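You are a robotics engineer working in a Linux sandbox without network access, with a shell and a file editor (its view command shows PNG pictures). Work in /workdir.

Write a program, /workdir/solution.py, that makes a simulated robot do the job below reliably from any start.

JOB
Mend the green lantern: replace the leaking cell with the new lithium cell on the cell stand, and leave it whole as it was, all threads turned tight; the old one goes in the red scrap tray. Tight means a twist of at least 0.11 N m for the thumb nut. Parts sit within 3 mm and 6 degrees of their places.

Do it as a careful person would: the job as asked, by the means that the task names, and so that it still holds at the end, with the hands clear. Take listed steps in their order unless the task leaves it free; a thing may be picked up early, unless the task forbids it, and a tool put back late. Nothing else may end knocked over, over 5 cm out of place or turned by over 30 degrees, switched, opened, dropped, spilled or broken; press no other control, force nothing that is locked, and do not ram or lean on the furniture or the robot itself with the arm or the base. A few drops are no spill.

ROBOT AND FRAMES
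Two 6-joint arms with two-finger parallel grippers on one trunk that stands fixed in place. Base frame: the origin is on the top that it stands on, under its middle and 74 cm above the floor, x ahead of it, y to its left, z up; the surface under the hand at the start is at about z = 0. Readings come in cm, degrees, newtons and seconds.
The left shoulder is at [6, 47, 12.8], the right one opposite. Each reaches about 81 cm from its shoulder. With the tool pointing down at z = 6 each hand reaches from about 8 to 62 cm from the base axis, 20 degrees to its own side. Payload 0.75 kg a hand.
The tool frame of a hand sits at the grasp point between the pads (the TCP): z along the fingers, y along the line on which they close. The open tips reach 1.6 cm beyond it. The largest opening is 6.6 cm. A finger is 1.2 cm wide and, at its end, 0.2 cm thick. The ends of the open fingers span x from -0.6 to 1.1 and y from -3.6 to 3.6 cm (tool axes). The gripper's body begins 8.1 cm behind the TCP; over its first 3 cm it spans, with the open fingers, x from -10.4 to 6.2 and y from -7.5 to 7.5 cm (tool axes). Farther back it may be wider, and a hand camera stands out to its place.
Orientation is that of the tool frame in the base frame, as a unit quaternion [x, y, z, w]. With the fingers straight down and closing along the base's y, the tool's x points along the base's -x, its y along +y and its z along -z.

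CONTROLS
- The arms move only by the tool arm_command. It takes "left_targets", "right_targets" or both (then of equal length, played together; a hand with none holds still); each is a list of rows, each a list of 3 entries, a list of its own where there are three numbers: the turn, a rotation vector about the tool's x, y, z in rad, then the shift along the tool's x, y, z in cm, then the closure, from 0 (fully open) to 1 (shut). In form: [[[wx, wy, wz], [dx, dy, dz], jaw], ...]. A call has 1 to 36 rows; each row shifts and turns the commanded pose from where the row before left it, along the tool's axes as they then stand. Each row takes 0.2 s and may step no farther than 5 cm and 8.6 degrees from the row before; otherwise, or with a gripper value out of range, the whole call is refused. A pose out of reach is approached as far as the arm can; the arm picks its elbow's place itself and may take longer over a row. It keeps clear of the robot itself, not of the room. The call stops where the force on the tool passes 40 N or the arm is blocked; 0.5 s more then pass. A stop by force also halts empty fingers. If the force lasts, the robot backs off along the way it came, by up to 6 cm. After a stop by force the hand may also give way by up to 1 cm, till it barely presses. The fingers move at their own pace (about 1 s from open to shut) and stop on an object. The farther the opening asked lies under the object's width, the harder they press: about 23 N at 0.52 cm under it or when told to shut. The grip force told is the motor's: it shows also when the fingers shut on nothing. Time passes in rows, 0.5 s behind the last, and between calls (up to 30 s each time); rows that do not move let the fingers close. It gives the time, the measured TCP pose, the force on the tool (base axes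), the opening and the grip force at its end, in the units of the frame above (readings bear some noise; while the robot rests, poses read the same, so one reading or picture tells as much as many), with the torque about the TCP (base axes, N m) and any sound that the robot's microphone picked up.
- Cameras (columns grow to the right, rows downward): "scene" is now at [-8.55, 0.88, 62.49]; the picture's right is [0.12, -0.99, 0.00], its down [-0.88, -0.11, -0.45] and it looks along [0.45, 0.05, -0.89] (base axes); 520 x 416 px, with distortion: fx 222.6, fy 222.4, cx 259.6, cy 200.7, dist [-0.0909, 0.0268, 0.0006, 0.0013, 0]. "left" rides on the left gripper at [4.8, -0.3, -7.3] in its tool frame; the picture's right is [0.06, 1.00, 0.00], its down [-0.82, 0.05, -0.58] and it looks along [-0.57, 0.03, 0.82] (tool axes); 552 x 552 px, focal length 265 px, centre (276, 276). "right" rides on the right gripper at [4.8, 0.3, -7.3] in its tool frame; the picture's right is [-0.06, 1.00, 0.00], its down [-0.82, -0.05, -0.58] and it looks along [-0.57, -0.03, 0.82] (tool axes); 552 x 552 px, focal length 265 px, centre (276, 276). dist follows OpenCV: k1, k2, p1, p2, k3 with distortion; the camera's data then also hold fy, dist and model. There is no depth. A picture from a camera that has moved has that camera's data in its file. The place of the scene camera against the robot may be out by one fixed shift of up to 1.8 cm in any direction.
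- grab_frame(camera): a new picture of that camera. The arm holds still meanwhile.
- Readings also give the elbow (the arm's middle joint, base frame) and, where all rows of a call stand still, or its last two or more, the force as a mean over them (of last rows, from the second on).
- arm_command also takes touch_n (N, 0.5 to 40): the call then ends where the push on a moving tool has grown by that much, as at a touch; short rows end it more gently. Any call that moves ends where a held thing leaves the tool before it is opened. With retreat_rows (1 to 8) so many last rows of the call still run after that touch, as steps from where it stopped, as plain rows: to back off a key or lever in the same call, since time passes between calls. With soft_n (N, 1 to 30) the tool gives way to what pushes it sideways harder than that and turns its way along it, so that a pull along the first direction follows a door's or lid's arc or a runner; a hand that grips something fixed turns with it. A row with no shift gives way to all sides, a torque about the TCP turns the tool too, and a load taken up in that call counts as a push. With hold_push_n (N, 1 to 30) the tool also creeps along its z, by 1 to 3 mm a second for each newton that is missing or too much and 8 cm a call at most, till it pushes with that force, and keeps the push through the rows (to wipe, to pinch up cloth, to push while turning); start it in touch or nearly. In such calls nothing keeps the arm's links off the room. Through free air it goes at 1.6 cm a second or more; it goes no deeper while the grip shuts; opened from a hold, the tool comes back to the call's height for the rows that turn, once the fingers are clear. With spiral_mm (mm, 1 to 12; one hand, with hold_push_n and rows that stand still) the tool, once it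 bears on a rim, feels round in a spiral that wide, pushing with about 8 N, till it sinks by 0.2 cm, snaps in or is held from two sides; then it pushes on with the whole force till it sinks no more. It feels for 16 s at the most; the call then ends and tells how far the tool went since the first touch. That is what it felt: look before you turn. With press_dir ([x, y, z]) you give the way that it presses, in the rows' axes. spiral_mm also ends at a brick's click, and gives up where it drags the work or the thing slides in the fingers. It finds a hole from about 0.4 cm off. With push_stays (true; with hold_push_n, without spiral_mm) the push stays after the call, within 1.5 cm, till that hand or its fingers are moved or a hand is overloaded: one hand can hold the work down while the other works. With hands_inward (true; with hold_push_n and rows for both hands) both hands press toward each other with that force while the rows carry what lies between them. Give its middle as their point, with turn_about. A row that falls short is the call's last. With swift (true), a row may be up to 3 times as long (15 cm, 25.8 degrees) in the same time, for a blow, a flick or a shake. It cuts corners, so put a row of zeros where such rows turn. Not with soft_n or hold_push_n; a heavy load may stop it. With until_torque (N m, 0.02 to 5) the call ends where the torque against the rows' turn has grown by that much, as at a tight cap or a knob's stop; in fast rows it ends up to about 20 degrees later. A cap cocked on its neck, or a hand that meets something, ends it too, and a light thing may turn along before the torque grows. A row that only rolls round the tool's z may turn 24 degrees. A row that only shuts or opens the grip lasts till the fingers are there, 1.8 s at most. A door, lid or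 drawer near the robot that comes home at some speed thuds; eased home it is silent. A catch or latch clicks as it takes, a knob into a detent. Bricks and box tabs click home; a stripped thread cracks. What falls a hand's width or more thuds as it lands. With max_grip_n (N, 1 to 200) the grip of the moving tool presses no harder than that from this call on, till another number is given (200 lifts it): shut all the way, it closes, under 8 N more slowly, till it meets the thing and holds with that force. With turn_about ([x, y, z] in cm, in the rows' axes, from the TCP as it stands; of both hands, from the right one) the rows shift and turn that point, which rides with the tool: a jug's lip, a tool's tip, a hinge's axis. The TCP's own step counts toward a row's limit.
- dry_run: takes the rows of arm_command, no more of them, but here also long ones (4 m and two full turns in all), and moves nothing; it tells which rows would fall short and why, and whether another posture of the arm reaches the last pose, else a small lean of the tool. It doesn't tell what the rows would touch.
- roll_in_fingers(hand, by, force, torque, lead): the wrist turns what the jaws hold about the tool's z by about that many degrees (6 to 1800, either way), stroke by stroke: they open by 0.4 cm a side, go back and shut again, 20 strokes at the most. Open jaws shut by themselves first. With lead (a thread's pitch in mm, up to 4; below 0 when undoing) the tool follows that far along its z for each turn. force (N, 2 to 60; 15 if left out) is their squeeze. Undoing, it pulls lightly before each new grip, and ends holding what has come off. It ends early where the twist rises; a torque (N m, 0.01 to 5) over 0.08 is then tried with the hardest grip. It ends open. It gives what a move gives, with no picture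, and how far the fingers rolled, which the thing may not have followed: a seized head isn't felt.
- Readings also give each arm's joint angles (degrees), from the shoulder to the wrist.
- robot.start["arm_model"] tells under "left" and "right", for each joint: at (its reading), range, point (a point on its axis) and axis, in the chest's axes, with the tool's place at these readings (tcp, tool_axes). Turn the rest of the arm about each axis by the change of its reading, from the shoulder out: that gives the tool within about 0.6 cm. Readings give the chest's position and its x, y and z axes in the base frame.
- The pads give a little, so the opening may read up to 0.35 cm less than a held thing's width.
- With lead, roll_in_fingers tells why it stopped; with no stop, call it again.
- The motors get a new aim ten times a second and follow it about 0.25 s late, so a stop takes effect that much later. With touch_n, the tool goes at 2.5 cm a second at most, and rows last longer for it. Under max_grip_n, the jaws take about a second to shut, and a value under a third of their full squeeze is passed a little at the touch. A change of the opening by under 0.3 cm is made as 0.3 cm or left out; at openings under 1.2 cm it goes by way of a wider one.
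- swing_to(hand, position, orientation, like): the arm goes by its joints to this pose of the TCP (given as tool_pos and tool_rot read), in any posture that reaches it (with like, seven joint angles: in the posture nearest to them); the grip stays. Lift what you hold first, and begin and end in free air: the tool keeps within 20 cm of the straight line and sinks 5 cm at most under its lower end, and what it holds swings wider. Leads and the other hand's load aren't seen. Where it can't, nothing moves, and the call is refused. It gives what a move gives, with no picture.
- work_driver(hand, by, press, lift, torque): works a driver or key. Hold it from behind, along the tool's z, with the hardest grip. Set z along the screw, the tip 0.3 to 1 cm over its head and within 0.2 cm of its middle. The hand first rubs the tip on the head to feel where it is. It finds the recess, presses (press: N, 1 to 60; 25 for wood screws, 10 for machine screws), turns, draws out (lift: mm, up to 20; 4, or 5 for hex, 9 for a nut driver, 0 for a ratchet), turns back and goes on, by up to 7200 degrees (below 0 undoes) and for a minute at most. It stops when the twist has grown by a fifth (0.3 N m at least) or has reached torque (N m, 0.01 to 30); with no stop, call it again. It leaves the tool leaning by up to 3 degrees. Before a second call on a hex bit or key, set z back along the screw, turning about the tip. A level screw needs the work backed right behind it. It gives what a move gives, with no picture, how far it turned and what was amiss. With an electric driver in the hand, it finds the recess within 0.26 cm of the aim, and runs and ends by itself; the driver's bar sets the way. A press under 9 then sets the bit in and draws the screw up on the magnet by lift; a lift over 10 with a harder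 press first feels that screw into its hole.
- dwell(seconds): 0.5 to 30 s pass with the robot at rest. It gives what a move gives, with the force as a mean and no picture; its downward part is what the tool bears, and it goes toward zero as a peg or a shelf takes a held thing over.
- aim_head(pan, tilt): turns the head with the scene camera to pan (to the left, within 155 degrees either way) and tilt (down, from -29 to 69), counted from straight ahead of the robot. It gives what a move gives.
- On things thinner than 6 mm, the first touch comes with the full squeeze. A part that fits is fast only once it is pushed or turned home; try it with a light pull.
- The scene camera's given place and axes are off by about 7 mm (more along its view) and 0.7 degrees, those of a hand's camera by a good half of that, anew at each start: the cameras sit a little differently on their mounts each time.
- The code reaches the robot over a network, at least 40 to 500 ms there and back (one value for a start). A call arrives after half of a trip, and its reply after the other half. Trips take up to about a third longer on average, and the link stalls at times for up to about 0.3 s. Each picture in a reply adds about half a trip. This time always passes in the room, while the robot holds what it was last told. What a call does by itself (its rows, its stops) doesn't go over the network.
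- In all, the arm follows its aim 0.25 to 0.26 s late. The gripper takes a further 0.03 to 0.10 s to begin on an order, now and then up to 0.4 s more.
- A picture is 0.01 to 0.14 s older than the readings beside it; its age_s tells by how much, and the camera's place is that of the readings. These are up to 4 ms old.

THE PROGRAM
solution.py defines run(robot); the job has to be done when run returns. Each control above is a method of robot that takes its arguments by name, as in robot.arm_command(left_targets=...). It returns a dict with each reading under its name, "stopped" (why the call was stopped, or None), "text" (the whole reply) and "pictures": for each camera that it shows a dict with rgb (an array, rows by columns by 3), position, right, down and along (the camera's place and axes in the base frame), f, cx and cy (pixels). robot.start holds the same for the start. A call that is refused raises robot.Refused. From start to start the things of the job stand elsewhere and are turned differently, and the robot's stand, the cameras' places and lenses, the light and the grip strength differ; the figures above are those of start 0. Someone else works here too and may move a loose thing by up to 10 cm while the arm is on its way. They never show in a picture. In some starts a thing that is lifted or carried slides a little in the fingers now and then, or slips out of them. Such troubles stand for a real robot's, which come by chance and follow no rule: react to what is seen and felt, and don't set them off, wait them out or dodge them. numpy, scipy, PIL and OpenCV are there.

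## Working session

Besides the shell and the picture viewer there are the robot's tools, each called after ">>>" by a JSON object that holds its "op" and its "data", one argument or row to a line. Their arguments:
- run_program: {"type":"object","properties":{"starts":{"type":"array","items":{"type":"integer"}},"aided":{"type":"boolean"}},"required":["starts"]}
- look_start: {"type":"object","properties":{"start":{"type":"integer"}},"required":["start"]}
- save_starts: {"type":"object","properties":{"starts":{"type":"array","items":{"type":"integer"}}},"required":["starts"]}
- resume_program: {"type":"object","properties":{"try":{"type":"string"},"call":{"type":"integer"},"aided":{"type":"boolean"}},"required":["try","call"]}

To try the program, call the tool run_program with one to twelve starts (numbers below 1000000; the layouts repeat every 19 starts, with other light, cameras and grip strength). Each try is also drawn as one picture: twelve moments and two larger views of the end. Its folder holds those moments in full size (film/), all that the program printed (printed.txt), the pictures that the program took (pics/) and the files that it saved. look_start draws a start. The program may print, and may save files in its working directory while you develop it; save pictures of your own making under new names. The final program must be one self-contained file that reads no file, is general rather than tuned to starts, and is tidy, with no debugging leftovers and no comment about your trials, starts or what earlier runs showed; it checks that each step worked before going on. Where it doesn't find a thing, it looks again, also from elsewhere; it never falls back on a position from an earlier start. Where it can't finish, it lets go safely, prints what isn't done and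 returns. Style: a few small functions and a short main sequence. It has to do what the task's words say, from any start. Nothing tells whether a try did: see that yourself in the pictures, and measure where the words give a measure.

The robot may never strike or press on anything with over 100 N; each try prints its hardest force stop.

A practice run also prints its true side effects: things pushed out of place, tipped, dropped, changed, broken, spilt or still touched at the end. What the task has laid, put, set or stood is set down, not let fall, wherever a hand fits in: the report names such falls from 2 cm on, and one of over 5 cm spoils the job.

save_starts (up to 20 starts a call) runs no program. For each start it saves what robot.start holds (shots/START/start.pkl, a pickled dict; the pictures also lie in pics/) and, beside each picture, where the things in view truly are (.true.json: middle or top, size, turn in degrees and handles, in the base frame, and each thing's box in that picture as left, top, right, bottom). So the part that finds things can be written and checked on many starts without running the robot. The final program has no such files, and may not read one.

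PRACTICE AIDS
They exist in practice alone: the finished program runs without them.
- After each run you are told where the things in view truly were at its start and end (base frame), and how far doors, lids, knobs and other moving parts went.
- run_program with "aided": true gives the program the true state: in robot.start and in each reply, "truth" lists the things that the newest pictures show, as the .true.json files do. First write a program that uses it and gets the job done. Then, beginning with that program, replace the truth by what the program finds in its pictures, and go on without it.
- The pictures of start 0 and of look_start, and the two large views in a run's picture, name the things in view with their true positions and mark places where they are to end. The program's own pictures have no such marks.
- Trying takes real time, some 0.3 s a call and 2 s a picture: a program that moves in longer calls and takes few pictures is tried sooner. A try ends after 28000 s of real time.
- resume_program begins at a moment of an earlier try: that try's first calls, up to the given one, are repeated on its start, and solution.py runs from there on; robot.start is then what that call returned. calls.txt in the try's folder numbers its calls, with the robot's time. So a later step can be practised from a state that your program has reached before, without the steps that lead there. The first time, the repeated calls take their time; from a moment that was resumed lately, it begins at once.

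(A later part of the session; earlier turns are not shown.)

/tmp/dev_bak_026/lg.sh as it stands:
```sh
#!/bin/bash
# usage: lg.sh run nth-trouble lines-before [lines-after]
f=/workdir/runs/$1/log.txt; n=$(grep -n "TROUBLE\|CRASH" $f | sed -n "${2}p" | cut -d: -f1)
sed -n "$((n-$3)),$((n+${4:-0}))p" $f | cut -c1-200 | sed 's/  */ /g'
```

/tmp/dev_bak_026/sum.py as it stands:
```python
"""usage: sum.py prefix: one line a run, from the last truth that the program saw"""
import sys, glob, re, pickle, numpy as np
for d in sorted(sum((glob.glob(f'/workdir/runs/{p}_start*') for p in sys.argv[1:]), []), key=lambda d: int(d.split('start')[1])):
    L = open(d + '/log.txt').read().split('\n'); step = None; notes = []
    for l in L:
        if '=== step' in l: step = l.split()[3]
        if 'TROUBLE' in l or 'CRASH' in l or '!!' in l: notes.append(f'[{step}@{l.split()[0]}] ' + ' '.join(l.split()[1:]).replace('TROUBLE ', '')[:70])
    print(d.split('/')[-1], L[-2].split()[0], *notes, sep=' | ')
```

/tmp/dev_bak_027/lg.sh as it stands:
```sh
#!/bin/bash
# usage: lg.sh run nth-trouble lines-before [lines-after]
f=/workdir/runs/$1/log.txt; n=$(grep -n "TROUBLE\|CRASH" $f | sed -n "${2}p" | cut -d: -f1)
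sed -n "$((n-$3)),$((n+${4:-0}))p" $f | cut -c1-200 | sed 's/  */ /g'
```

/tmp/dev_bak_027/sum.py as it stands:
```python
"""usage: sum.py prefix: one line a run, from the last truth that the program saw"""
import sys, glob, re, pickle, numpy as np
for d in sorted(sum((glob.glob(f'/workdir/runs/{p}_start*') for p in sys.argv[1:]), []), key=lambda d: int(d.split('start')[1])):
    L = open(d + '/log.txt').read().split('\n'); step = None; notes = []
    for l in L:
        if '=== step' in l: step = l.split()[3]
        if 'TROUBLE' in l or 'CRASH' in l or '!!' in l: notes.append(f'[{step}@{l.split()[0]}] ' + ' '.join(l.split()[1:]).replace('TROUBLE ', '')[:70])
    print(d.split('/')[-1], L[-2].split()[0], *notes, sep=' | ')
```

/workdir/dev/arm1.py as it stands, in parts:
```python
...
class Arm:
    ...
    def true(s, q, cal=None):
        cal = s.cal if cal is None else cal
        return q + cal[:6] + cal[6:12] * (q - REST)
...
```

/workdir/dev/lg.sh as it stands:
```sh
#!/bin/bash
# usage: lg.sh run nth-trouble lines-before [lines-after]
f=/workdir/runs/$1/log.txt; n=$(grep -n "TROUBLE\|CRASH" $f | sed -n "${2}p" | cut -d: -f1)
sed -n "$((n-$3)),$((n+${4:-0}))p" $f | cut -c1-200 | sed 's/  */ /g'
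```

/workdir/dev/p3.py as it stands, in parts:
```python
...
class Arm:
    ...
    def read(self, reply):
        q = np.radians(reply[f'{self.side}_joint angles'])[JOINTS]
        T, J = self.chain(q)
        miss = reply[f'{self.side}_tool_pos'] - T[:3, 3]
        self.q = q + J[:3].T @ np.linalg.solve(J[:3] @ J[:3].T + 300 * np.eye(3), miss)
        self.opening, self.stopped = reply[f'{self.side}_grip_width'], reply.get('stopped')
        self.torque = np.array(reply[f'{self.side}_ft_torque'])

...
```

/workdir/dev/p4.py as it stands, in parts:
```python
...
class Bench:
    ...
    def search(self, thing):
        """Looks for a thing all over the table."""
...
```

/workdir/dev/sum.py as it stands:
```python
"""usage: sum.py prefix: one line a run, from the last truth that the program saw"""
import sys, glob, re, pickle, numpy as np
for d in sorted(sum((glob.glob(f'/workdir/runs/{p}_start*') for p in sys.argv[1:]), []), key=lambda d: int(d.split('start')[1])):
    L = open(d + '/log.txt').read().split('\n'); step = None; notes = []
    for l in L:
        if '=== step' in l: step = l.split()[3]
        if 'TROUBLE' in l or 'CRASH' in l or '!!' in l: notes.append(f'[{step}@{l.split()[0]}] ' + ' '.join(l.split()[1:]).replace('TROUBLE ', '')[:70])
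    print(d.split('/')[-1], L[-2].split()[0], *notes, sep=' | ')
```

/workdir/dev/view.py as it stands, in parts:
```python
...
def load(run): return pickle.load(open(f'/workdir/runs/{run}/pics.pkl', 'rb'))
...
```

```bash
cd /workdir && python3 dev/sum.py 030 | cut -c1-250; dev/lg.sh 030_start41 1 45 6
```

```text
030_start23 | 718 | [5@297] the leaking cell is not in the hand
030_start36 | 530
030_start37 | 624
030_start38 | 699
030_start39 | 621
030_start40 | 709
030_start41 | 182 | [2@139] !! arm_command stopped in row 8 (left hand): the force on the tool pas | [2@139] the left arm was stopped: stopped in row 8 (left hand): the force on t | [2@147] !! arm_command stopped in row 7 (left hand): the force on th
030_start42 | 629
030_start43 | 586 | [6@271] !! arm_command stopped in row 6 (right hand): the held thing left the  | [6@271] the right arm was stopped: stopped in row 6 (right hand): the held thi
030_start44 | 641
030_start45 | 588 | [9@566] a place is out of reach | [9@574] a place is out of reach | [9@582] a place is out of reach
030_start46 | 607
 101 l move [21.01 2.23 16.61] err [ 0.1 -0.01 0.05] [-0. 0.1 -0.4] F [0.8, -0.3, -1.4] w 4.47
 102 l grip 0 -> 2.81 32.5 [21.06 2.23 16.7 ]
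 103 l roll 0 {'hold_push_n': 7} q7 -163.1 [21.06 2.21 16.69] F [-0.2, -1.8, 0.1] T [ 0.17 0.04 -0.01] 2.81
 104 l roll -330.0 {'hold_push_n': 7} q7 166.3 [20.94 2.03 16.76] F [1.4, -4.2, 7.4] T [ 0.11 0.16 -0.05] 2.69
 105 l grip 4.5 -> 4.49 0.0 [20.96 2.21 16.55]
 106 l move [20.96 2.21 17.15] err [-0. 0.34 -0.1 ] [ 0. -0.6 -0.7] F [0.3, 2.5, -0.8] w 4.49
 107 l roll 329.4 {} q7 -161.1 [21. 2.47 17.27] F [0.8, -1.8, 0.6] T [ 0.05 -0.03 0.01] 4.49
 109 fit #17 n14 q 0.79 [20.77 1.76 0.01] d [-0.24 -0.51 0.01] yaw -18.87 lean 0.07
 109 measure lantern True [20.77 1.77 0. ] -18.87 None proud 0.01 true [19.7, 1.7] z0.0 yaw -20.0 tilt 0
 109 fit #17 n2 q 0.81 [20.81 1.85 14.56] d [0.04 0.08 0.1 ] yaw -18.87 lean 0.06
 109 measure thumb nut True [20.81 1.85 14.45] -18.87 [ 0. 14.45] proud 0.1 true [19.7, 1.7] z14.5 yaw 118.0 tilt 0
 110 l move [20.81 1.85 19.7 ] err [0.21 0.09 0.12] [ 0.2 0.2 -0.5] F [-0.9, 1.4, -0.9] w 4.49
 111 l move [20.81 1.85 16.7 ] err [ 0.02 -0.1 0.01] [ 0. 0.3 -0.3] F [-0.9, 1.6, -0.8] w 4.49
 112 l grip 0 -> 2.83 33.2 [20.87 1.75 16.71]
 113 l roll 0 {'hold_push_n': 7} q7 -163.1 [20.89 1.72 16.7 ] F [1.1, -2.1, 4.4] T [0.17 0.09 0.02] 2.81
 114 l roll -274.82 {'hold_push_n': 7} q7 111.4 [20.37 1.37 16.76] F [-1.1, -6.1, 10.9] T [ 0.2 0.04 -0.04] 2.75
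 115 l grip 4.5 -> 4.45 0.1 [20.73 1.56 16.7 ]
 116 l move [20.73 1.56 17.3 ] err [ 0.38 0.47 -0.12] [-0.4 -0.5 -0.7] F [-1.6, 2.5, -1.9] w 4.45
 117 l roll 274.5 {} q7 -162.1 [21.13 1.93 17.21] F [0.2, -1.2, -0.2] T [ 0. -0.02 0.02] 4.47
 119 fit #18 n14 q 0.79 [20.55 1.33 0.04] d [-0.22 -0.44 0.04] yaw -11.63 lean 0.5
 119 measure lantern True [20.57 1.44 0. ] -11.63 None proud 0.04 true [19.4, 1.2] z0.0 yaw -12.0 tilt 0
 119 fit #18 n2 q 0.95 [20.54 1.39 14.62] d [-0.03 -0.06 0.07] yaw -11.63 lean 0.11
 119 measure thumb nut True [20.54 1.39 14.54] -11.63 [ 0. 14.54] proud 0.07 true [19.4, 1.2] z14.6 yaw -42.0 tilt 0
 120 l grip 6.6 -> 6.57 0.1 [21.11 1.93 17.24]
 121 l move [21.11 1.93 19.5 ] err [ 0.44 0.14 -0.15] [ 0.3 0.2 -0.7] F [-1.7, 2.7, -1.9] w 6.57
 123 l move [20.54 1.39 19.5 ] err [0.53 0.12 0.15] [-0.3 -0.1 -1. ] F [-1.2, 1.9, -1.5] w 6.57
 125 fit #19 n14 q 0.79 [20.59 1.54 -0. ] d [ 0.02 0.1 -0. ] yaw -11.38 lean 0.2
 125 measure lantern True [20.54 1.54 0. ] -11.38 None proud -0.0 true [19.4, 1.2] z0.0 yaw -12.0 tilt 0
 125 fit #19 n2 q 0.86 [20.51 1.44 14.64] d [-0.03 -0.1 0.02] yaw -11.38 lean 0.06
 125 measure thumb nut True [20.51 1.44 14.62] -11.38 [ 0. 14.62] proud 0.02 true [19.4, 1.2] z14.6 yaw -42.0 tilt 0
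 126 l move [20.59 1.2 19.12] err [0.27 0.13 0.09] [-0.3 -0.2 -0.3] F [-1.5, 1.5, -1.4] w 6.57
 127 l grip 4.5 -> 4.47 0.0 [20.86 1.38 19.25]
 129 fit #20 n14 q 0.79 [20.57 1.53 -0.01] d [ 0.03 -0.01 -0.01] yaw -11.37 lean 0.2
 129 measure lantern True [20.52 1.54 0. ] -11.37 None proud -0.01 true [19.4, 1.2] z0.0 yaw -12.0 tilt 0
 129 fit #20 n2 q 0.86 [20.48 1.45 14.66] d [-0.04 -0.09 0.04] yaw -11.37 lean 0.08
 129 measure thumb nut True [20.49 1.45 14.62] -11.37 [ 0. 14.62] proud 0.04 true [19.4, 1.2] z14.6 yaw -42.0 tilt 0
 130 l move [20.56 1.21 19.12] err [ 0.24 0.02 -0.08] [-0.2 -0. -0.1] F [2.4, -3.3, 1.6] w 4.47
 131 l move [20.56 1.21 19.12] err [0.04 0.05 0.14] [ 0. -0.3 -0.2] F [-0.8, 0.8, -1.3] w 4.47
 132 l move [20.56 1.21 16.87] err [-0.01 -0.02 0.1 ] [-0.1 0.1 -0.1] F [0.5, 0.9, -0.3] w 4.47
 133 l grip 0 -> 2.79 33.1 [20.57 1.2 16.96]
 134 l move [20.56 1.21 18.87] err [ 0.03 0.06 -0.75] [-0.1 1.1 0.2] F [-0.1, 0.3, -5.8] w 2.79
 136 hold thumb nut [0.23 0.01 1. ] axis [0.07 0.08] true [19.4, 1.3] z15.7 yaw -42.0 tilt 1 est [20.52 1.51 16.59] z 15.79 w 2.79
 137 l move [20.59 1.26 19.5 ] err [-0.05 0.16 -0.19] [ 0. 0.4 -0. ] F [-2.1, 4.8, -7.3] w 2.79
 138 l move [15.07 20.28 19.5 ] err [ 0.04 0.08 -0.25] [0. 0. 0.1] F [0.0, -0.7, -5.6] w 2.79
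 139 !! arm_command stopped in row 8 (left hand): the force on the tool passed its limit at 76 N (the readings are from after the stop); the commanded pose is now the measured one
 139 TROUBLE the left arm was stopped: stopped in row 8 (left hand): the force on the tool passed its limit at 76 N (the readings are from after the stop); the commanded pose is now the measured one
 140 l move [15.16 19.84 18.86] err [-0.03 0.15 -0.53] [ 0.1 1. -0. ] F [0.7, -0.5, -7.6] w 2.67
 141 l move [15.13 19.99 19.5 ] err [-0.06 0.02 -0.03] [ 0. -0.2 -0.1] F [-0.2, 1.1, -7.8] w 2.67
 142 l move [32.02 47.01 25. ] err [-0.2 -0.1 -0.25] [ 1.6 0.1 -0.1] F [-0.3, -0.1, -5.3] w 2.67
 143 r move [ 32. -46.99 25. ] err [-0.07 0.03 0.12] [-0.2 0. 0.1] F [0.6, -0.5, 0.6] w 6.59
 145 free place thumb nut [14. 20. 0.]
 146 l move [14.06 19.77 19.5 ] err [ 0.12 0.14 -0.01] [-0.3 0.1 0.1] F [-1.1, 2.2, -6.6] w 2.67
```

```bash
cd /workdir && dev/lg.sh 030_start45 1 12 2; echo; dev/lg.sh 030_start23 1 12 22; echo; dev/lg.sh 030_start43 1 10 20
```

```text
 560 r move [17.33 -2.37 19.5 ] err [ 0.06 0.09 -0.01] [-0. -0.1 0.1] F [0.9, 2.4, -0.2] w 4.48
 562 fit #97 n14 q 0.76 [17.33 -2.39 -0.01] d [ 0.05 0. -0.01] yaw 13.8 lean 0.38
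 562 measure lantern True [17.29 -2.47 0. ] 13.8 None proud -0.01 true [16.7, -2.1] z0.0 yaw -165.0 tilt 0
 562 fit #97 n2 q 0.84 [17.29 -2.45 14.68] d [-0. 0.02 0.08] yaw 13.8 lean 0.03
 562 measure thumb nut True [17.29 -2.45 14.6 ] 13.8 [ 0. 14.6] proud 0.08 true [16.7, -2.1] z14.6 yaw -102.0 tilt 0
 562 === step 9 tighten_nut clock 1107.6
 563 r move [17.29 -2.45 19.5 ] err [-0.09 0.05 0.23] [ 0.1 -0.2 0.1] F [-1.2, -3.2, -2.4] w 4.48
 565 fit #98 n14 q 0.76 [17.35 -2.38 0. ] d [0.06 0.09 0. ] yaw 13.73 lean 0.45
 565 measure lantern True [17.29 -2.47 0. ] 13.73 None proud 0.0 true [16.7, -2.1] z0.0 yaw -165.0 tilt 0
 565 fit #98 n2 q 0.8 [17.29 -2.44 14.68] d [-0.01 0.02 0.08] yaw 13.73 lean 0.04
 565 measure thumb nut True [17.29 -2.44 14.6 ] 13.73 [ 0. 14.6] proud 0.08 true [16.7, -2.1] z14.6 yaw -102.0 tilt 0
 566 r grip 4.5 -> 4.48 0.0 [17.21 -2.38 19.79]
 566 TROUBLE a place is out of reach
 567 l grip 4.77 -> 4.75 0.1 [31.98 47.07 24.9 ]
 568 l move [31.98 47.07 24.9 ] err [ 0. 0.05 -0.02] [ 0.4 -0.1 -0. ] F [0.4, -1.0, 0.0] w 4.75

 283 r move [23.36 -2.48 9.52] err [-0.1 0.02 -0.06] [-0. 0.1 0.2] F [-0.6, -1.1, -1.2] w 3.29
 284 r move [23.36 -2.48 9.52] err [0.05 0.09 0.15] [ 0.1 -0.2 -0.3] F [-0.8, 1.2, 0.4] w 3.29
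 285 r move [23.36 -2.48 6.62] err [ 0.06 -0. -0.06] [ 0. 0.1 -0.2] F [0.8, 3.1, 0.2] w 3.29
 286 r grip 0 -> 1.66 31.2 [23.43 -2.49 6.55]
 287 r move [23.36 -2.48 8.62] err [ 0.08 -0.06 -0.22] [0.2 0.4 0.2] F [1.2, 2.6, -0.9] w 1.66
 289 hold leaking cell [ 0.12 -0.03 0.67] axis [-6.96 -0.04] true [21.7, -3.7] z1.9 yaw 105.0 tilt 1 est [23.46 -2.62 5.25] z 2.03 w 1.66
 290 r move [23.44 -2.55 22.83] err [ 0.07 -0.13 0.02] [0. 0.3 0.1] F [-0.5, -3.7, -3.3] w 1.66
 291 r move [ 34.13 -24.91 22.83] err [ 0.12 -0.05 0.04] [-0.5 -0.2 -0.1] F [-0.4, 0.1, -1.5] w 1.66
 293 fit #50 n1 q 0.91 [ 34.17 -24.77 -0.1 ] d [ 0.04 0.14 -0.1 ] yaw 90.08 lean 0.17
 293 measure tray True [ 34.17 -24.77 0. ] 90.08 None proud -0.1 true [32.5, -25.0] z0.0 yaw -90.0 tilt 0
 294 r move [ 33.19 -27.72 22.83] err [ 0.13 -0.16 0.11] [-0.2 -0.3 0.1] F [2.4, 1.5, 0.7] w 1.66
 295 r move [ 33.19 -27.72 8.78] err [ 0.02 0.07 -0.04] [ 0. -0.2 -0. ] F [2.3, 1.9, 0.5] w 1.66
 297 TROUBLE the leaking cell is not in the hand
 298 l grip 4.83 -> 4.85 0.0 [31.7 46.97 24.99]
 299 l move [31.7 46.97 24.99] err [-0. 0.03 -0.02] [ 0. -0. -0.1] F [1.6, -0.6, 1.8] w 4.85
 300 r move [ 33.19 -27.66 22.88] err [-0.05 -0.07 -0.15] [-0. -0. 0.2] F [0.3, -0.5, -1.5] w 1.66
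 301 l move [32. 47. 25.] err [-0.1 0.02 -0.11] [ 0.4 0. -0.3] F [-0.9, 0.7, -1.9] w 4.85
 302 r move [ 32. -47. 25.] err [-0.12 0.08 -0.32] [-0.6 0. 0. ] F [-0.1, 0.9, -1.6] w 1.66
 304 free place leaking cell [ 35. -37. 0.]
 305 r move [ 35.03 -36.96 22.83] err [ 0. -0.04 -0.01] [0.1 0.1 0. ] F [0.8, -0.5, -1.1] w 1.66
 306 r move [ 35.03 -36.96 8.38] err [-0.06 0.08 0. ] [-0.1 0.1 -0. ] F [0.5, 0.0, -1.7] w 1.66
 308 hold leaking cell [ 0.18 -0.04 0.2 ] axis [-6.96 -0.04] true [33.0, -37.2] z2.8 yaw 51.0 tilt 1 est [ 34.85 -36.96 5.7 ] z 2.48 w 1.66
 309 r move [ 35.13 -36.91 6.92] err [0.03 0.03 0.11] [-0.1 0.1 -0.1] F [0.3, 0.6, 0.1] w 1.66
 310 r PUSH [ 35.13 -36.91 6.61] err [-0.05 0.05 0.04] [-0. 0.1 0.1] F [-0.7, -0.7, -1.3] w 1.66
 311 r PUSH [ 35.13 -36.91 6.19] err [ 0.06 0.13 -0.04] [-0. 0.1 0.1] F [1.3, -0.2, -0.7] w 1.66
 312 r PUSH [ 35.13 -36.91 5.77] err [0.05 0.19 0.02] [-0.1 -0.1 0. ] F [2.9, 0.9, -0.3] w 1.66
 313 r PUSH [ 35.13 -36.91 5.35] err [0.14 0.22 0.27] [-0.1 -0.4 -0.1] F [-0.8, 1.0, 2.5] w 1.63
 314 r PUSH [ 35.13 -36.91 4.92] err [0.27 0.27 0.63] [-0.1 -1.2 -0.2] F [-2.5, -0.4, 12.2] w 1.66
 315 r PUSH [ 35.4 -36.64 5.55] err [0.02 0.01 0.01] [-0. -0. -0.] F [-0.8, -1.3, -1.4] w 1.66
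 316 r grip 3.3 -> 3.37 0.1 [ 35.43 -36.61 5.58]
 317 r move [ 35.4 -36.64 8.95] err [-0.07 0.01 0.13] [ 0.1 -0.2 0.1] F [1.6, 0.7, 0.2] w 3.37
 319 fit #53 n2 q 0.52 [ 35. -36.84 -0.21] d [-0.38 -0.17 0.16] yaw 18.99 lean 0.17
 319 fit #53 n2 wide q 0.77 [ 34.92 -36.86 -0.04] d [-0.46 -0.18 0.34] yaw 18.99 lean 0.11
 319 spot [ 32.42 -30.08 0. ] 0.25
 319 measure leaking cell True [ 35. -36.83 0. ] 18.99 None proud -0.21 true [33.3, -37.0] z0.0 yaw 49.0 tilt 0

 263 fit #43 n2 q 0.65 [ 34.23 -13.94 -0.03] d [ 0.01 0.02 -0.03] yaw 0.0 lean 0.14
 263 fit #43 n2 wide q 0.66 [ 34.23 -13.94 -0.04] d [ 0.02 0.03 -0.04] yaw 0.0 lean 0.13
 263 measure new cell True [ 34.22 -13.94 0. ] 0.0 None proud -0.04 true [34.4, -13.9] z0.0 yaw 84.0 tilt 0
 264 r move [ 34.35 -13.89 9.37] err [-0.02 0. 0.02] [0.1 0. 0.1] F [-0.2, -0.7, -0.1] w 3.3
 265 r move [ 34.35 -13.89 9.37] err [-0.03 -0.01 0.01] [-0. 0. 0.1] F [-1.3, -1.5, -0.8] w 3.3
 266 r move [ 34.35 -13.89 6.62] err [-0.06 0. -0.02] [ 0. 0.3 -0.2] F [0.1, -0.2, -0.2] w 3.3
 267 r grip 0 -> 1.65 28.7 [ 34.33 -13.82 6.61]
 268 r move [ 34.35 -13.89 8.62] err [-0.12 -0.14 -0.26] [ 0.2 0.3 -0.1] F [-0.6, -1.4, -0.7] w 1.65
 270 hold new cell [ 0.24 -0.01 0.91] axis [-6.94 0.05] true [34.3, -14.1] z1.8 yaw 84.0 tilt 1 est [ 34.1 -14.13 4.19] z 1.76 w 1.65
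 271 !! arm_command stopped in row 6 (right hand): the held thing left the tool; the commanded pose is now the measured one
 271 TROUBLE the right arm was stopped: stopped in row 6 (right hand): the held thing left the tool; the commanded pose is now the measured one
 272 l grip 8.11 -> 6.61 0.0 [31.99 47.02 25.2 ]
 273 l move [31.99 47.02 25.2 ] err [ 0. -0. 0.01] [-0. -0. 0.] F [-0.7, 0.2, -1.1] w 6.61
 274 r grip 1.5 -> 1.51 0.1 [ 34.15 -14.06 15.05]
 275 r move [ 34.15 -14.06 19.5 ] err [-0.1 -0.13 0.34] [-0.3 -0.4 0.2] F [0.7, -0.3, -0.9] w 1.51
 275 === step 6 fit_new_cell clock 567.7
 276 l move [32.01 47.01 25. ] err [0.04 0.06 0.07] [ 0.2 -0.2 0.1] F [1.3, 0.2, 1.0] w 6.61
 277 r move [27.36 -6.02 19.5 ] err [0.05 0.01 0.11] [ 0.2 -0.1 -0.1] F [0.9, 0.2, -0.8] w 1.51
 279 fit #45 n5 q 0.81 [27.41 -6.04 -0.17] d [ 0.06 -0.02 -0.17] yaw 106.42 lean 0.43
 279 measure lantern True [27.32 -6.07 0. ] 106.42 None proud -0.17 true [27.5, -6.1] z0.0 yaw -74.0 tilt 0
 280 r move [27.92 -8.1 19. ] err [ 0. 0.08 -0.06] [-0. -0.2 -0.1] F [0.6, 1.3, 0.1] w 1.51
 282 fit #46 n5 q 0.84 [27.31 -6.03 -0.1 ] d [-0. 0.03 -0.1 ] yaw 106.58 lean 0.15
 283 r move [27.92 -8.03 19.5 ] err [ 0.06 0.02 -0.06] [-0.1 0. 0.1] F [0.6, 0.7, 0.6] w 1.51
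 284 r move [27.92 -8.1 19. ] err [ 0.06 -0.06 0.14] [-0. -0.1 0. ] F [-1.9, -2.2, -2.0] w 1.51
 286 fit #47 n5 q 0.79 [27.32 -6.04 -0.11] d [ 0.01 0.02 -0.11] yaw 106.57 lean 0.33
 287 r move [27.92 -8.1 19. ] err [-0.09 -0.08 -0.24] [-0.7 -0. 0. ] F [-0.5, -1.4, -1.8] w 1.51
 289 fit #48 n5 q 0.72 [27.35 -5.98 -0.11] d [ 0.04 0.09 -0.11] yaw 106.37 lean 0.39
 289 pinpoint [27.34 -6.03 0. ] 106.51 true [27.5, -6.1] z0.0 yaw -74.0 tilt 0
 290 r grip 6.6 -> 6.55 0.2 [27.85 -8.12 18.85]
 291 r move [27.85 -8.12 19.5 ] err [0.08 0.08 0.15] [ 0.3 0.2 -0. ] F [1.0, 1.7, 0.8] w 6.55
 292 r move [ 34.06 -14.15 19.5 ] err [-0.07 0.08 0.02] [-0.1 -0.1 -0.3] F [0.0, 0.6, -0.9] w 6.55
```

```bash
cd /workdir && cat > dev/nuts.py <<'EOF'
import sys, glob, re
for d in sorted(sum((glob.glob(f'/workdir/runs/{p}_*') for p in sys.argv[1:]), [])):
    L = open(d + '/log.txt').read().split('=== step 3')[0].split('=== step 2')[1].split('\n')
    rel, lan, out, rolled = None, None, [], None
    for l in L:
        m = re.search(r'measure lantern.*true.* yaw (\S+)', l)
        if m: lan = float(m.group(1))
        m = re.search(r"roll (-\S+) \{'hold", l)
        if m: rolled = -float(m.group(1))
        m = re.search(r'measure thumb nut.*proud (\S+) true.* yaw (\S+)', l)
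        if m and lan is not None:
            r = float(m.group(2)) - lan
            if rolled and rel is not None: out.append(int((r - rel + lan - lan0 - rolled + 180) % 360 - 180)); last = int((r + 180) % 360 - 180), m.group(1)
            rel, lan0, rolled = r, lan, None
    F = [re.search(r'err \[.* (\S+) *\] \[.*F \[.*, (\S+)\]', L[i - 1]) for i, l in enumerate(L) if 'hold thumb nut' in l]
    print(d[-11:], out, last, F and F[0] and F[0].groups())
EOF
python3 dev/nuts.py 026 027 030; python3 dev/view.py 030_start23 /tmp/a.png 49 51 52 --crop 110 --size 400 --nofit; python3 - <<'EOF'
import pickle, numpy as np
P = pickle.load(open('/workdir/runs/030_start23/pics.pkl','rb'))
for n in (49, 51, 52):
    print(n, [(round(f['quality'],2), round((np.linalg.inv(P[n]['tool']) @ f['pose'])[2,3],2)) for f in P[n]['fits']])
EOF
```

```text
026_start19 [0, 5, -11, -12, -1, 9, -10] (54, '0.08') None
026_start20 [-1, 10, -11, -1, 0, -1, -14] (50, '0.08') None
026_start21 [2, -11, -2, 10, -9, -14, 0] (50, '0.08') None
026_start22 [3, -3, -1, 3, -4, 0, 2] (76, '0.07') None
026_start23 [-2, 9, -9, -8, 0, 5, -11] (57, '0.08') None
026_start24 [1, 0, -8, 1, 4, -7, 0] (63, '0.08') None
026_start25 [0, 1, -13, -3, 1, 0, -2] (62, '0.07') None
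026_start26 [0, -10, -1, 6, -8, -1, 8] (67, '0.06') None
026_start27 [-1, 7, -11, -1, 6, -6, -1] (68, '0.11') None
026_start28 [6, -8, -2, 5, -3, -8, 0] (66, '0.09') None
026_start29 [2, -11, -12, -1, 8, -10, -12] (41, '0.09') None
026_start30 [-6, -5, 0, 2, -9, -1, 4] (62, '0.08') None
027_start14 [-1, -2, 3, -1, -1, 2, -1] (70, '0.09') ('-0.05', '-2.4')
027_start19 [0, 5, -11, -10, 0, 6, -15] (47, '0.09') ('-0.24', '-2.7')
027_start21 [1, -11, -13, -2, 9, -10, 0] (47, '0.11') ('-0.07', '-2.7')
027_start23 [-3, 7, -6, -2, 6, -4, -1] (73, '0.08') ('0.2', '1.8')
027_start27 [-1, 7, -11, -1, 1, -2, -10] (60, '0.1') ('-0.14', '-1.0')
027_start28 [6, -9, -12, -1, 3, -5, 0] (52, '0.09') ('-0.07', '-1.0')
027_start31 [-1, -4, 1, 0, -3, -1, 4] (69, '0.07') ('-0.04', '0.7')
027_start32 [11, -9, -13, -12, -1, 6, -10] (44, '0.09') ('0.01', '0.7')
027_start33 [-1, -8, 0, 5, -9, -1, 6] (66, '0.08') ('0.04', '-1.9')
027_start34 [8, -9, -3, 11, -9, -12, -1] (60, '0.07') ('-0.05', '-2.0')
027_start35 [1, -1, -2, 4, -2, -5, 0] (71, '0.13') ('0.03', '1.8')
/027_start7 [0, -4, 0, 2, -7, 0, 4] (69, '0.03') ('-0.08', '-0.2')
030_start23 [-2, 7, -7, -8, 0, 4, -9] (55, '0.08') ('-0.02', '1.4')
030_start36 [3, -3, -2, 2, -1, -13, 0] (63, '0.1') ('-0.04', '0.6')
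030_start37 [1, -2, -5, 0, 4, -3, 2] (74, '0.1') ('-0.2', '0.4')
030_start38 [0, 5, -11, -2, 0, 0, -2] (67, '0.13') ('0.06', '-1.6')
030_start39 [-1, 10, -11, -2, 5, -3, -11] (60, '0.1') ('-0.12', '-1.8')
030_start40 [1, -9, -2, 5, -5, -7, 0] (57, '0.1') ('-0.06', '-1.0')
030_start41 [2, -10, -9, 0, 4, -11, -74] (-30, '0.07') ('-0.75', '-5.8')
030_start42 [-2, 7, -6, -4, 0, 0, -8] (63, '0.01') ('-0.06', '-2.0')
030_start43 [1, 0, -3, 1, 0, -9, -3] (57, '0.12') ('-0.19', '-2.7')
030_start44 [0, 1, -10, -2, 8, -9, -2] (63, '0.02') ('0.03', '-0.7')
030_start45 [0, 2, -12, -3, 4, -2, 0] (65, '0.08') ('-0.01', '1.1')
030_start46 [-1, 7, -10, -2, 7, -7, 0] (70, '0.11') ('-0.22', '-1.8')
49 [(np.float64(0.5), np.float64(0.67)), (np.float64(0.55), np.float64(0.18)), (np.float64(0.49), np.float64(0.39)), (np.float64(0.41), np.float64(0.97)), (np.float64(0.45), np.float64(1.37)), (np.float64(0.42), np.float64(1.55)), (np.float64(0.41), np.float64(1.87))]
51 [(np.float64(0.4), np.float64(0.43)), (np.float64(0.54), np.float64(0.2)), (np.float64(0.45), np.float64(0.31)), (np.float64(0.42), np.float64(0.8)), (np.float64(0.32), np.float64(1.39)), (np.float64(0.34), np.float64(1.65)), (np.float64(0.34), np.float64(2.0))]
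52 [(np.float64(0.48), np.float64(0.43)), (np.float64(0.67), np.float64(0.2)), (np.float64(0.66), np.float64(0.3)), (np.float64(0.47), np.float64(0.81)), (np.float64(0.38), np.float64(1.14)), (np.float64(0.4), np.float64(1.49)), (np.float64(0.51), np.float64(1.74))]
```

View /tmp/a.png

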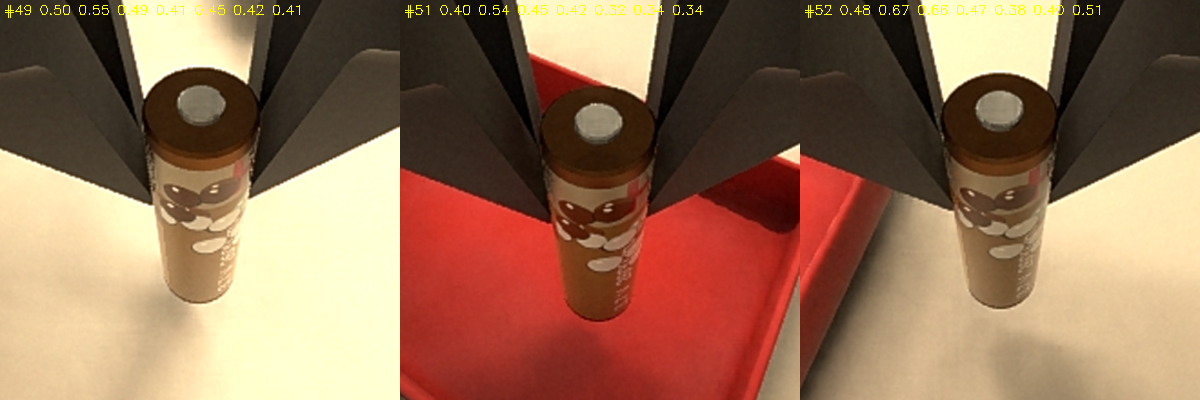

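```bash
cd /workdir && cat > dev/t20.py <<'EOF'
import sys, glob, re, pickle, numpy as np, collections
Q = collections.defaultdict(list); W = collections.defaultdict(list); S = collections.defaultdict(list); Z = collections.defaultdict(list); PR = collections.defaultdict(list)
for d in sorted(sum((glob.glob(f'/workdir/runs/{p}_*') for p in sys.argv[1:]), [])):
    P = pickle.load(open(d + '/pics.pkl', 'rb')); prev = None
    for n, p in enumerate(P):
        f = [x for x in p['fits'] if x['sigma'][1] == 0.06]
        if p['load'] and f:
            q = [x['quality'] for x in f]; Q[p['load']].append(max(q))
            k = int(np.argmax(q))
            if k and len(q) == 7 and q[k] > q[0] + 0.02: Z[p['load']].append((d[-11:], n, prev is None or prev[0] != p['load'], round(q[0], 2), round(q[k], 2), round((np.linalg.inv(p['tool']) @ (f[k]['pose'] - f[0]['pose']))[2, 3], 2)))
            if prev and prev[0] == p['load']: W[p['load']].append(p['opening'] - prev[1])
            else: prev = (p['load'], p['opening'])
        elif not p['load']: prev = None
    L = open(d + '/log.txt').read().split('\n')
    for i, l in enumerate(L):
        m = re.search(r'measure (.*?) (True|False) .*\] (\S+) \[(.*?)\] proud (\S+)', l)
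        if m and m.group(2) == 'True': S[m.group(1)].append(float(re.search(r' q (\S+)', L[i - 1]).group(1))); PR[m.group(1)].append(float(m.group(5)))
for k in Q: print(k, 'hold q', np.percentile(Q[k], [0, 2, 10, 50]).round(2), 'dw', np.percentile(W[k], [0, 2, 50, 98, 100]).round(2))
for k in S: print(k, 'seated q', np.percentile(S[k], [0, 2, 10, 50]).round(2), 'proud', np.percentile(PR[k], [0, 2, 50, 98, 100]).round(2))
for k in Z: print(k, len(Z[k]), 'of', len(Q[k]), [tuple(float(v) if isinstance(v, np.floating) else v for v in z) for z in Z[k] if abs(z[-1]) > 0.15][:30])
EOF
python3 dev/t20.py 027 030
```

```text
lantern hold q [0.62 0.62 0.65 0.76] dw [-0.01 -0.01  0.    0.    0.  ]
thumb nut hold q [0.53 0.88 0.92 0.97] dw [-0.03 -0.01  0.    0.    0.  ]
cover hold q [0.83 0.87 0.9  0.97] dw [-0.02 -0.02  0.    0.    0.  ]
leaking cell hold q [0.54 0.62 0.77 0.86] dw [-0.02 -0.02  0.    0.    0.  ]
new cell hold q [0.6  0.68 0.73 0.8 ] dw [-0.04 -0.04  0.    0.    0.  ]
thumb nut seated q [0.65 0.72 0.75 0.82] proud [-0.11 -0.09  0.05  0.17  0.21]
cover seated q [0.74 0.78 0.81 0.88] proud [-0.05 -0.02  0.04  0.08  0.09]
leaking cell seated q [0.75 0.78 0.8  0.88] proud [-0.14 -0.1  -0.02  0.    0.03]
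new cell seated q [0.6  0.61 0.65 0.76] proud [-0.03 -0.03  0.    0.03  0.03]
thumb nut 34 of 114 [('027_start28', 93, True, 0.84, 1.0, -0.24)]
new cell 39 of 79 [('027_start19', 74, False, 0.65, 0.74, -0.42), ('027_start21', 73, False, 0.65, 0.71, -0.23), ('027_start28', 72, True, 0.76, 0.79, -0.36), ('027_start31', 44, True, 0.67, 0.73, 0.24), ('027_start32', 68, True, 0.36, 0.6, -0.66), ('027_start32', 77, True, 0.76, 0.8, 0.41), ('027_start33', 73, False, 0.71, 0.76, -0.23), ('027_start33', 74, False, 0.71, 0.83, -0.16), ('027_start35', 62, False, 0.62, 0.77, -0.54), ('030_start40', 72, True, 0.68, 0.74, 0.22), ('030_start46', 51, True, 0.7, 0.76, 0.39)]
leaking cell 44 of 79 [('027_start19', 62, True, 0.62, 0.77, -0.4), ('027_start23', 33, True, 0.71, 0.94, 0.36), ('027_start23', 34, False, 0.84, 0.92, -0.28), ('027_start27', 39, False, 0.74, 0.8, 0.33), ('027_start32', 62, True, 0.73, 0.81, -0.32), ('027_start32', 64, False, 0.72, 0.78, -0.34), ('027_start34', 62, True, 0.81, 0.89, -0.28), ('/027_start7', 46, True, 0.7, 0.84, 0.45), ('/027_start7', 62, True, 0.66, 0.84, 0.18), ('030_start23', 49, True, 0.5, 0.55, -0.49), ('030_start23', 51, False, 0.4, 0.54, -0.23), ('030_start23', 52, False, 0.48, 0.67, -0.22), ('030_start38', 62, True, 0.74, 0.84, -0.16), ('030_start40', 62, True, 0.51, 0.83, -0.66), ('030_start42', 33, True, 0.76, 0.79, 0.23), ('030_start42', 51, False, 0.66, 0.77, -0.16), ('030_start44', 33, True, 0.81, 0.91, 0.22), ('030_start44', 34, False, 0.88, 0.94, 0.18), ('030_start46', 35, True, 0.79, 0.87, 0.22)]
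cover 9 of 140 [('027_start21', 39, True, 0.8, 0.9, 0.55), ('027_start21', 85, False, 0.84, 0.89, 0.65), ('027_start33', 39, True, 0.86, 0.88, 0.79), ('030_start38', 83, False, 0.85, 0.87, 0.39), ('030_start39', 27, False, 0.85, 0.87, 0.88), ('030_start45', 40, False, 0.82, 0.87, 0.7)]
lantern 5 of 53 []
```

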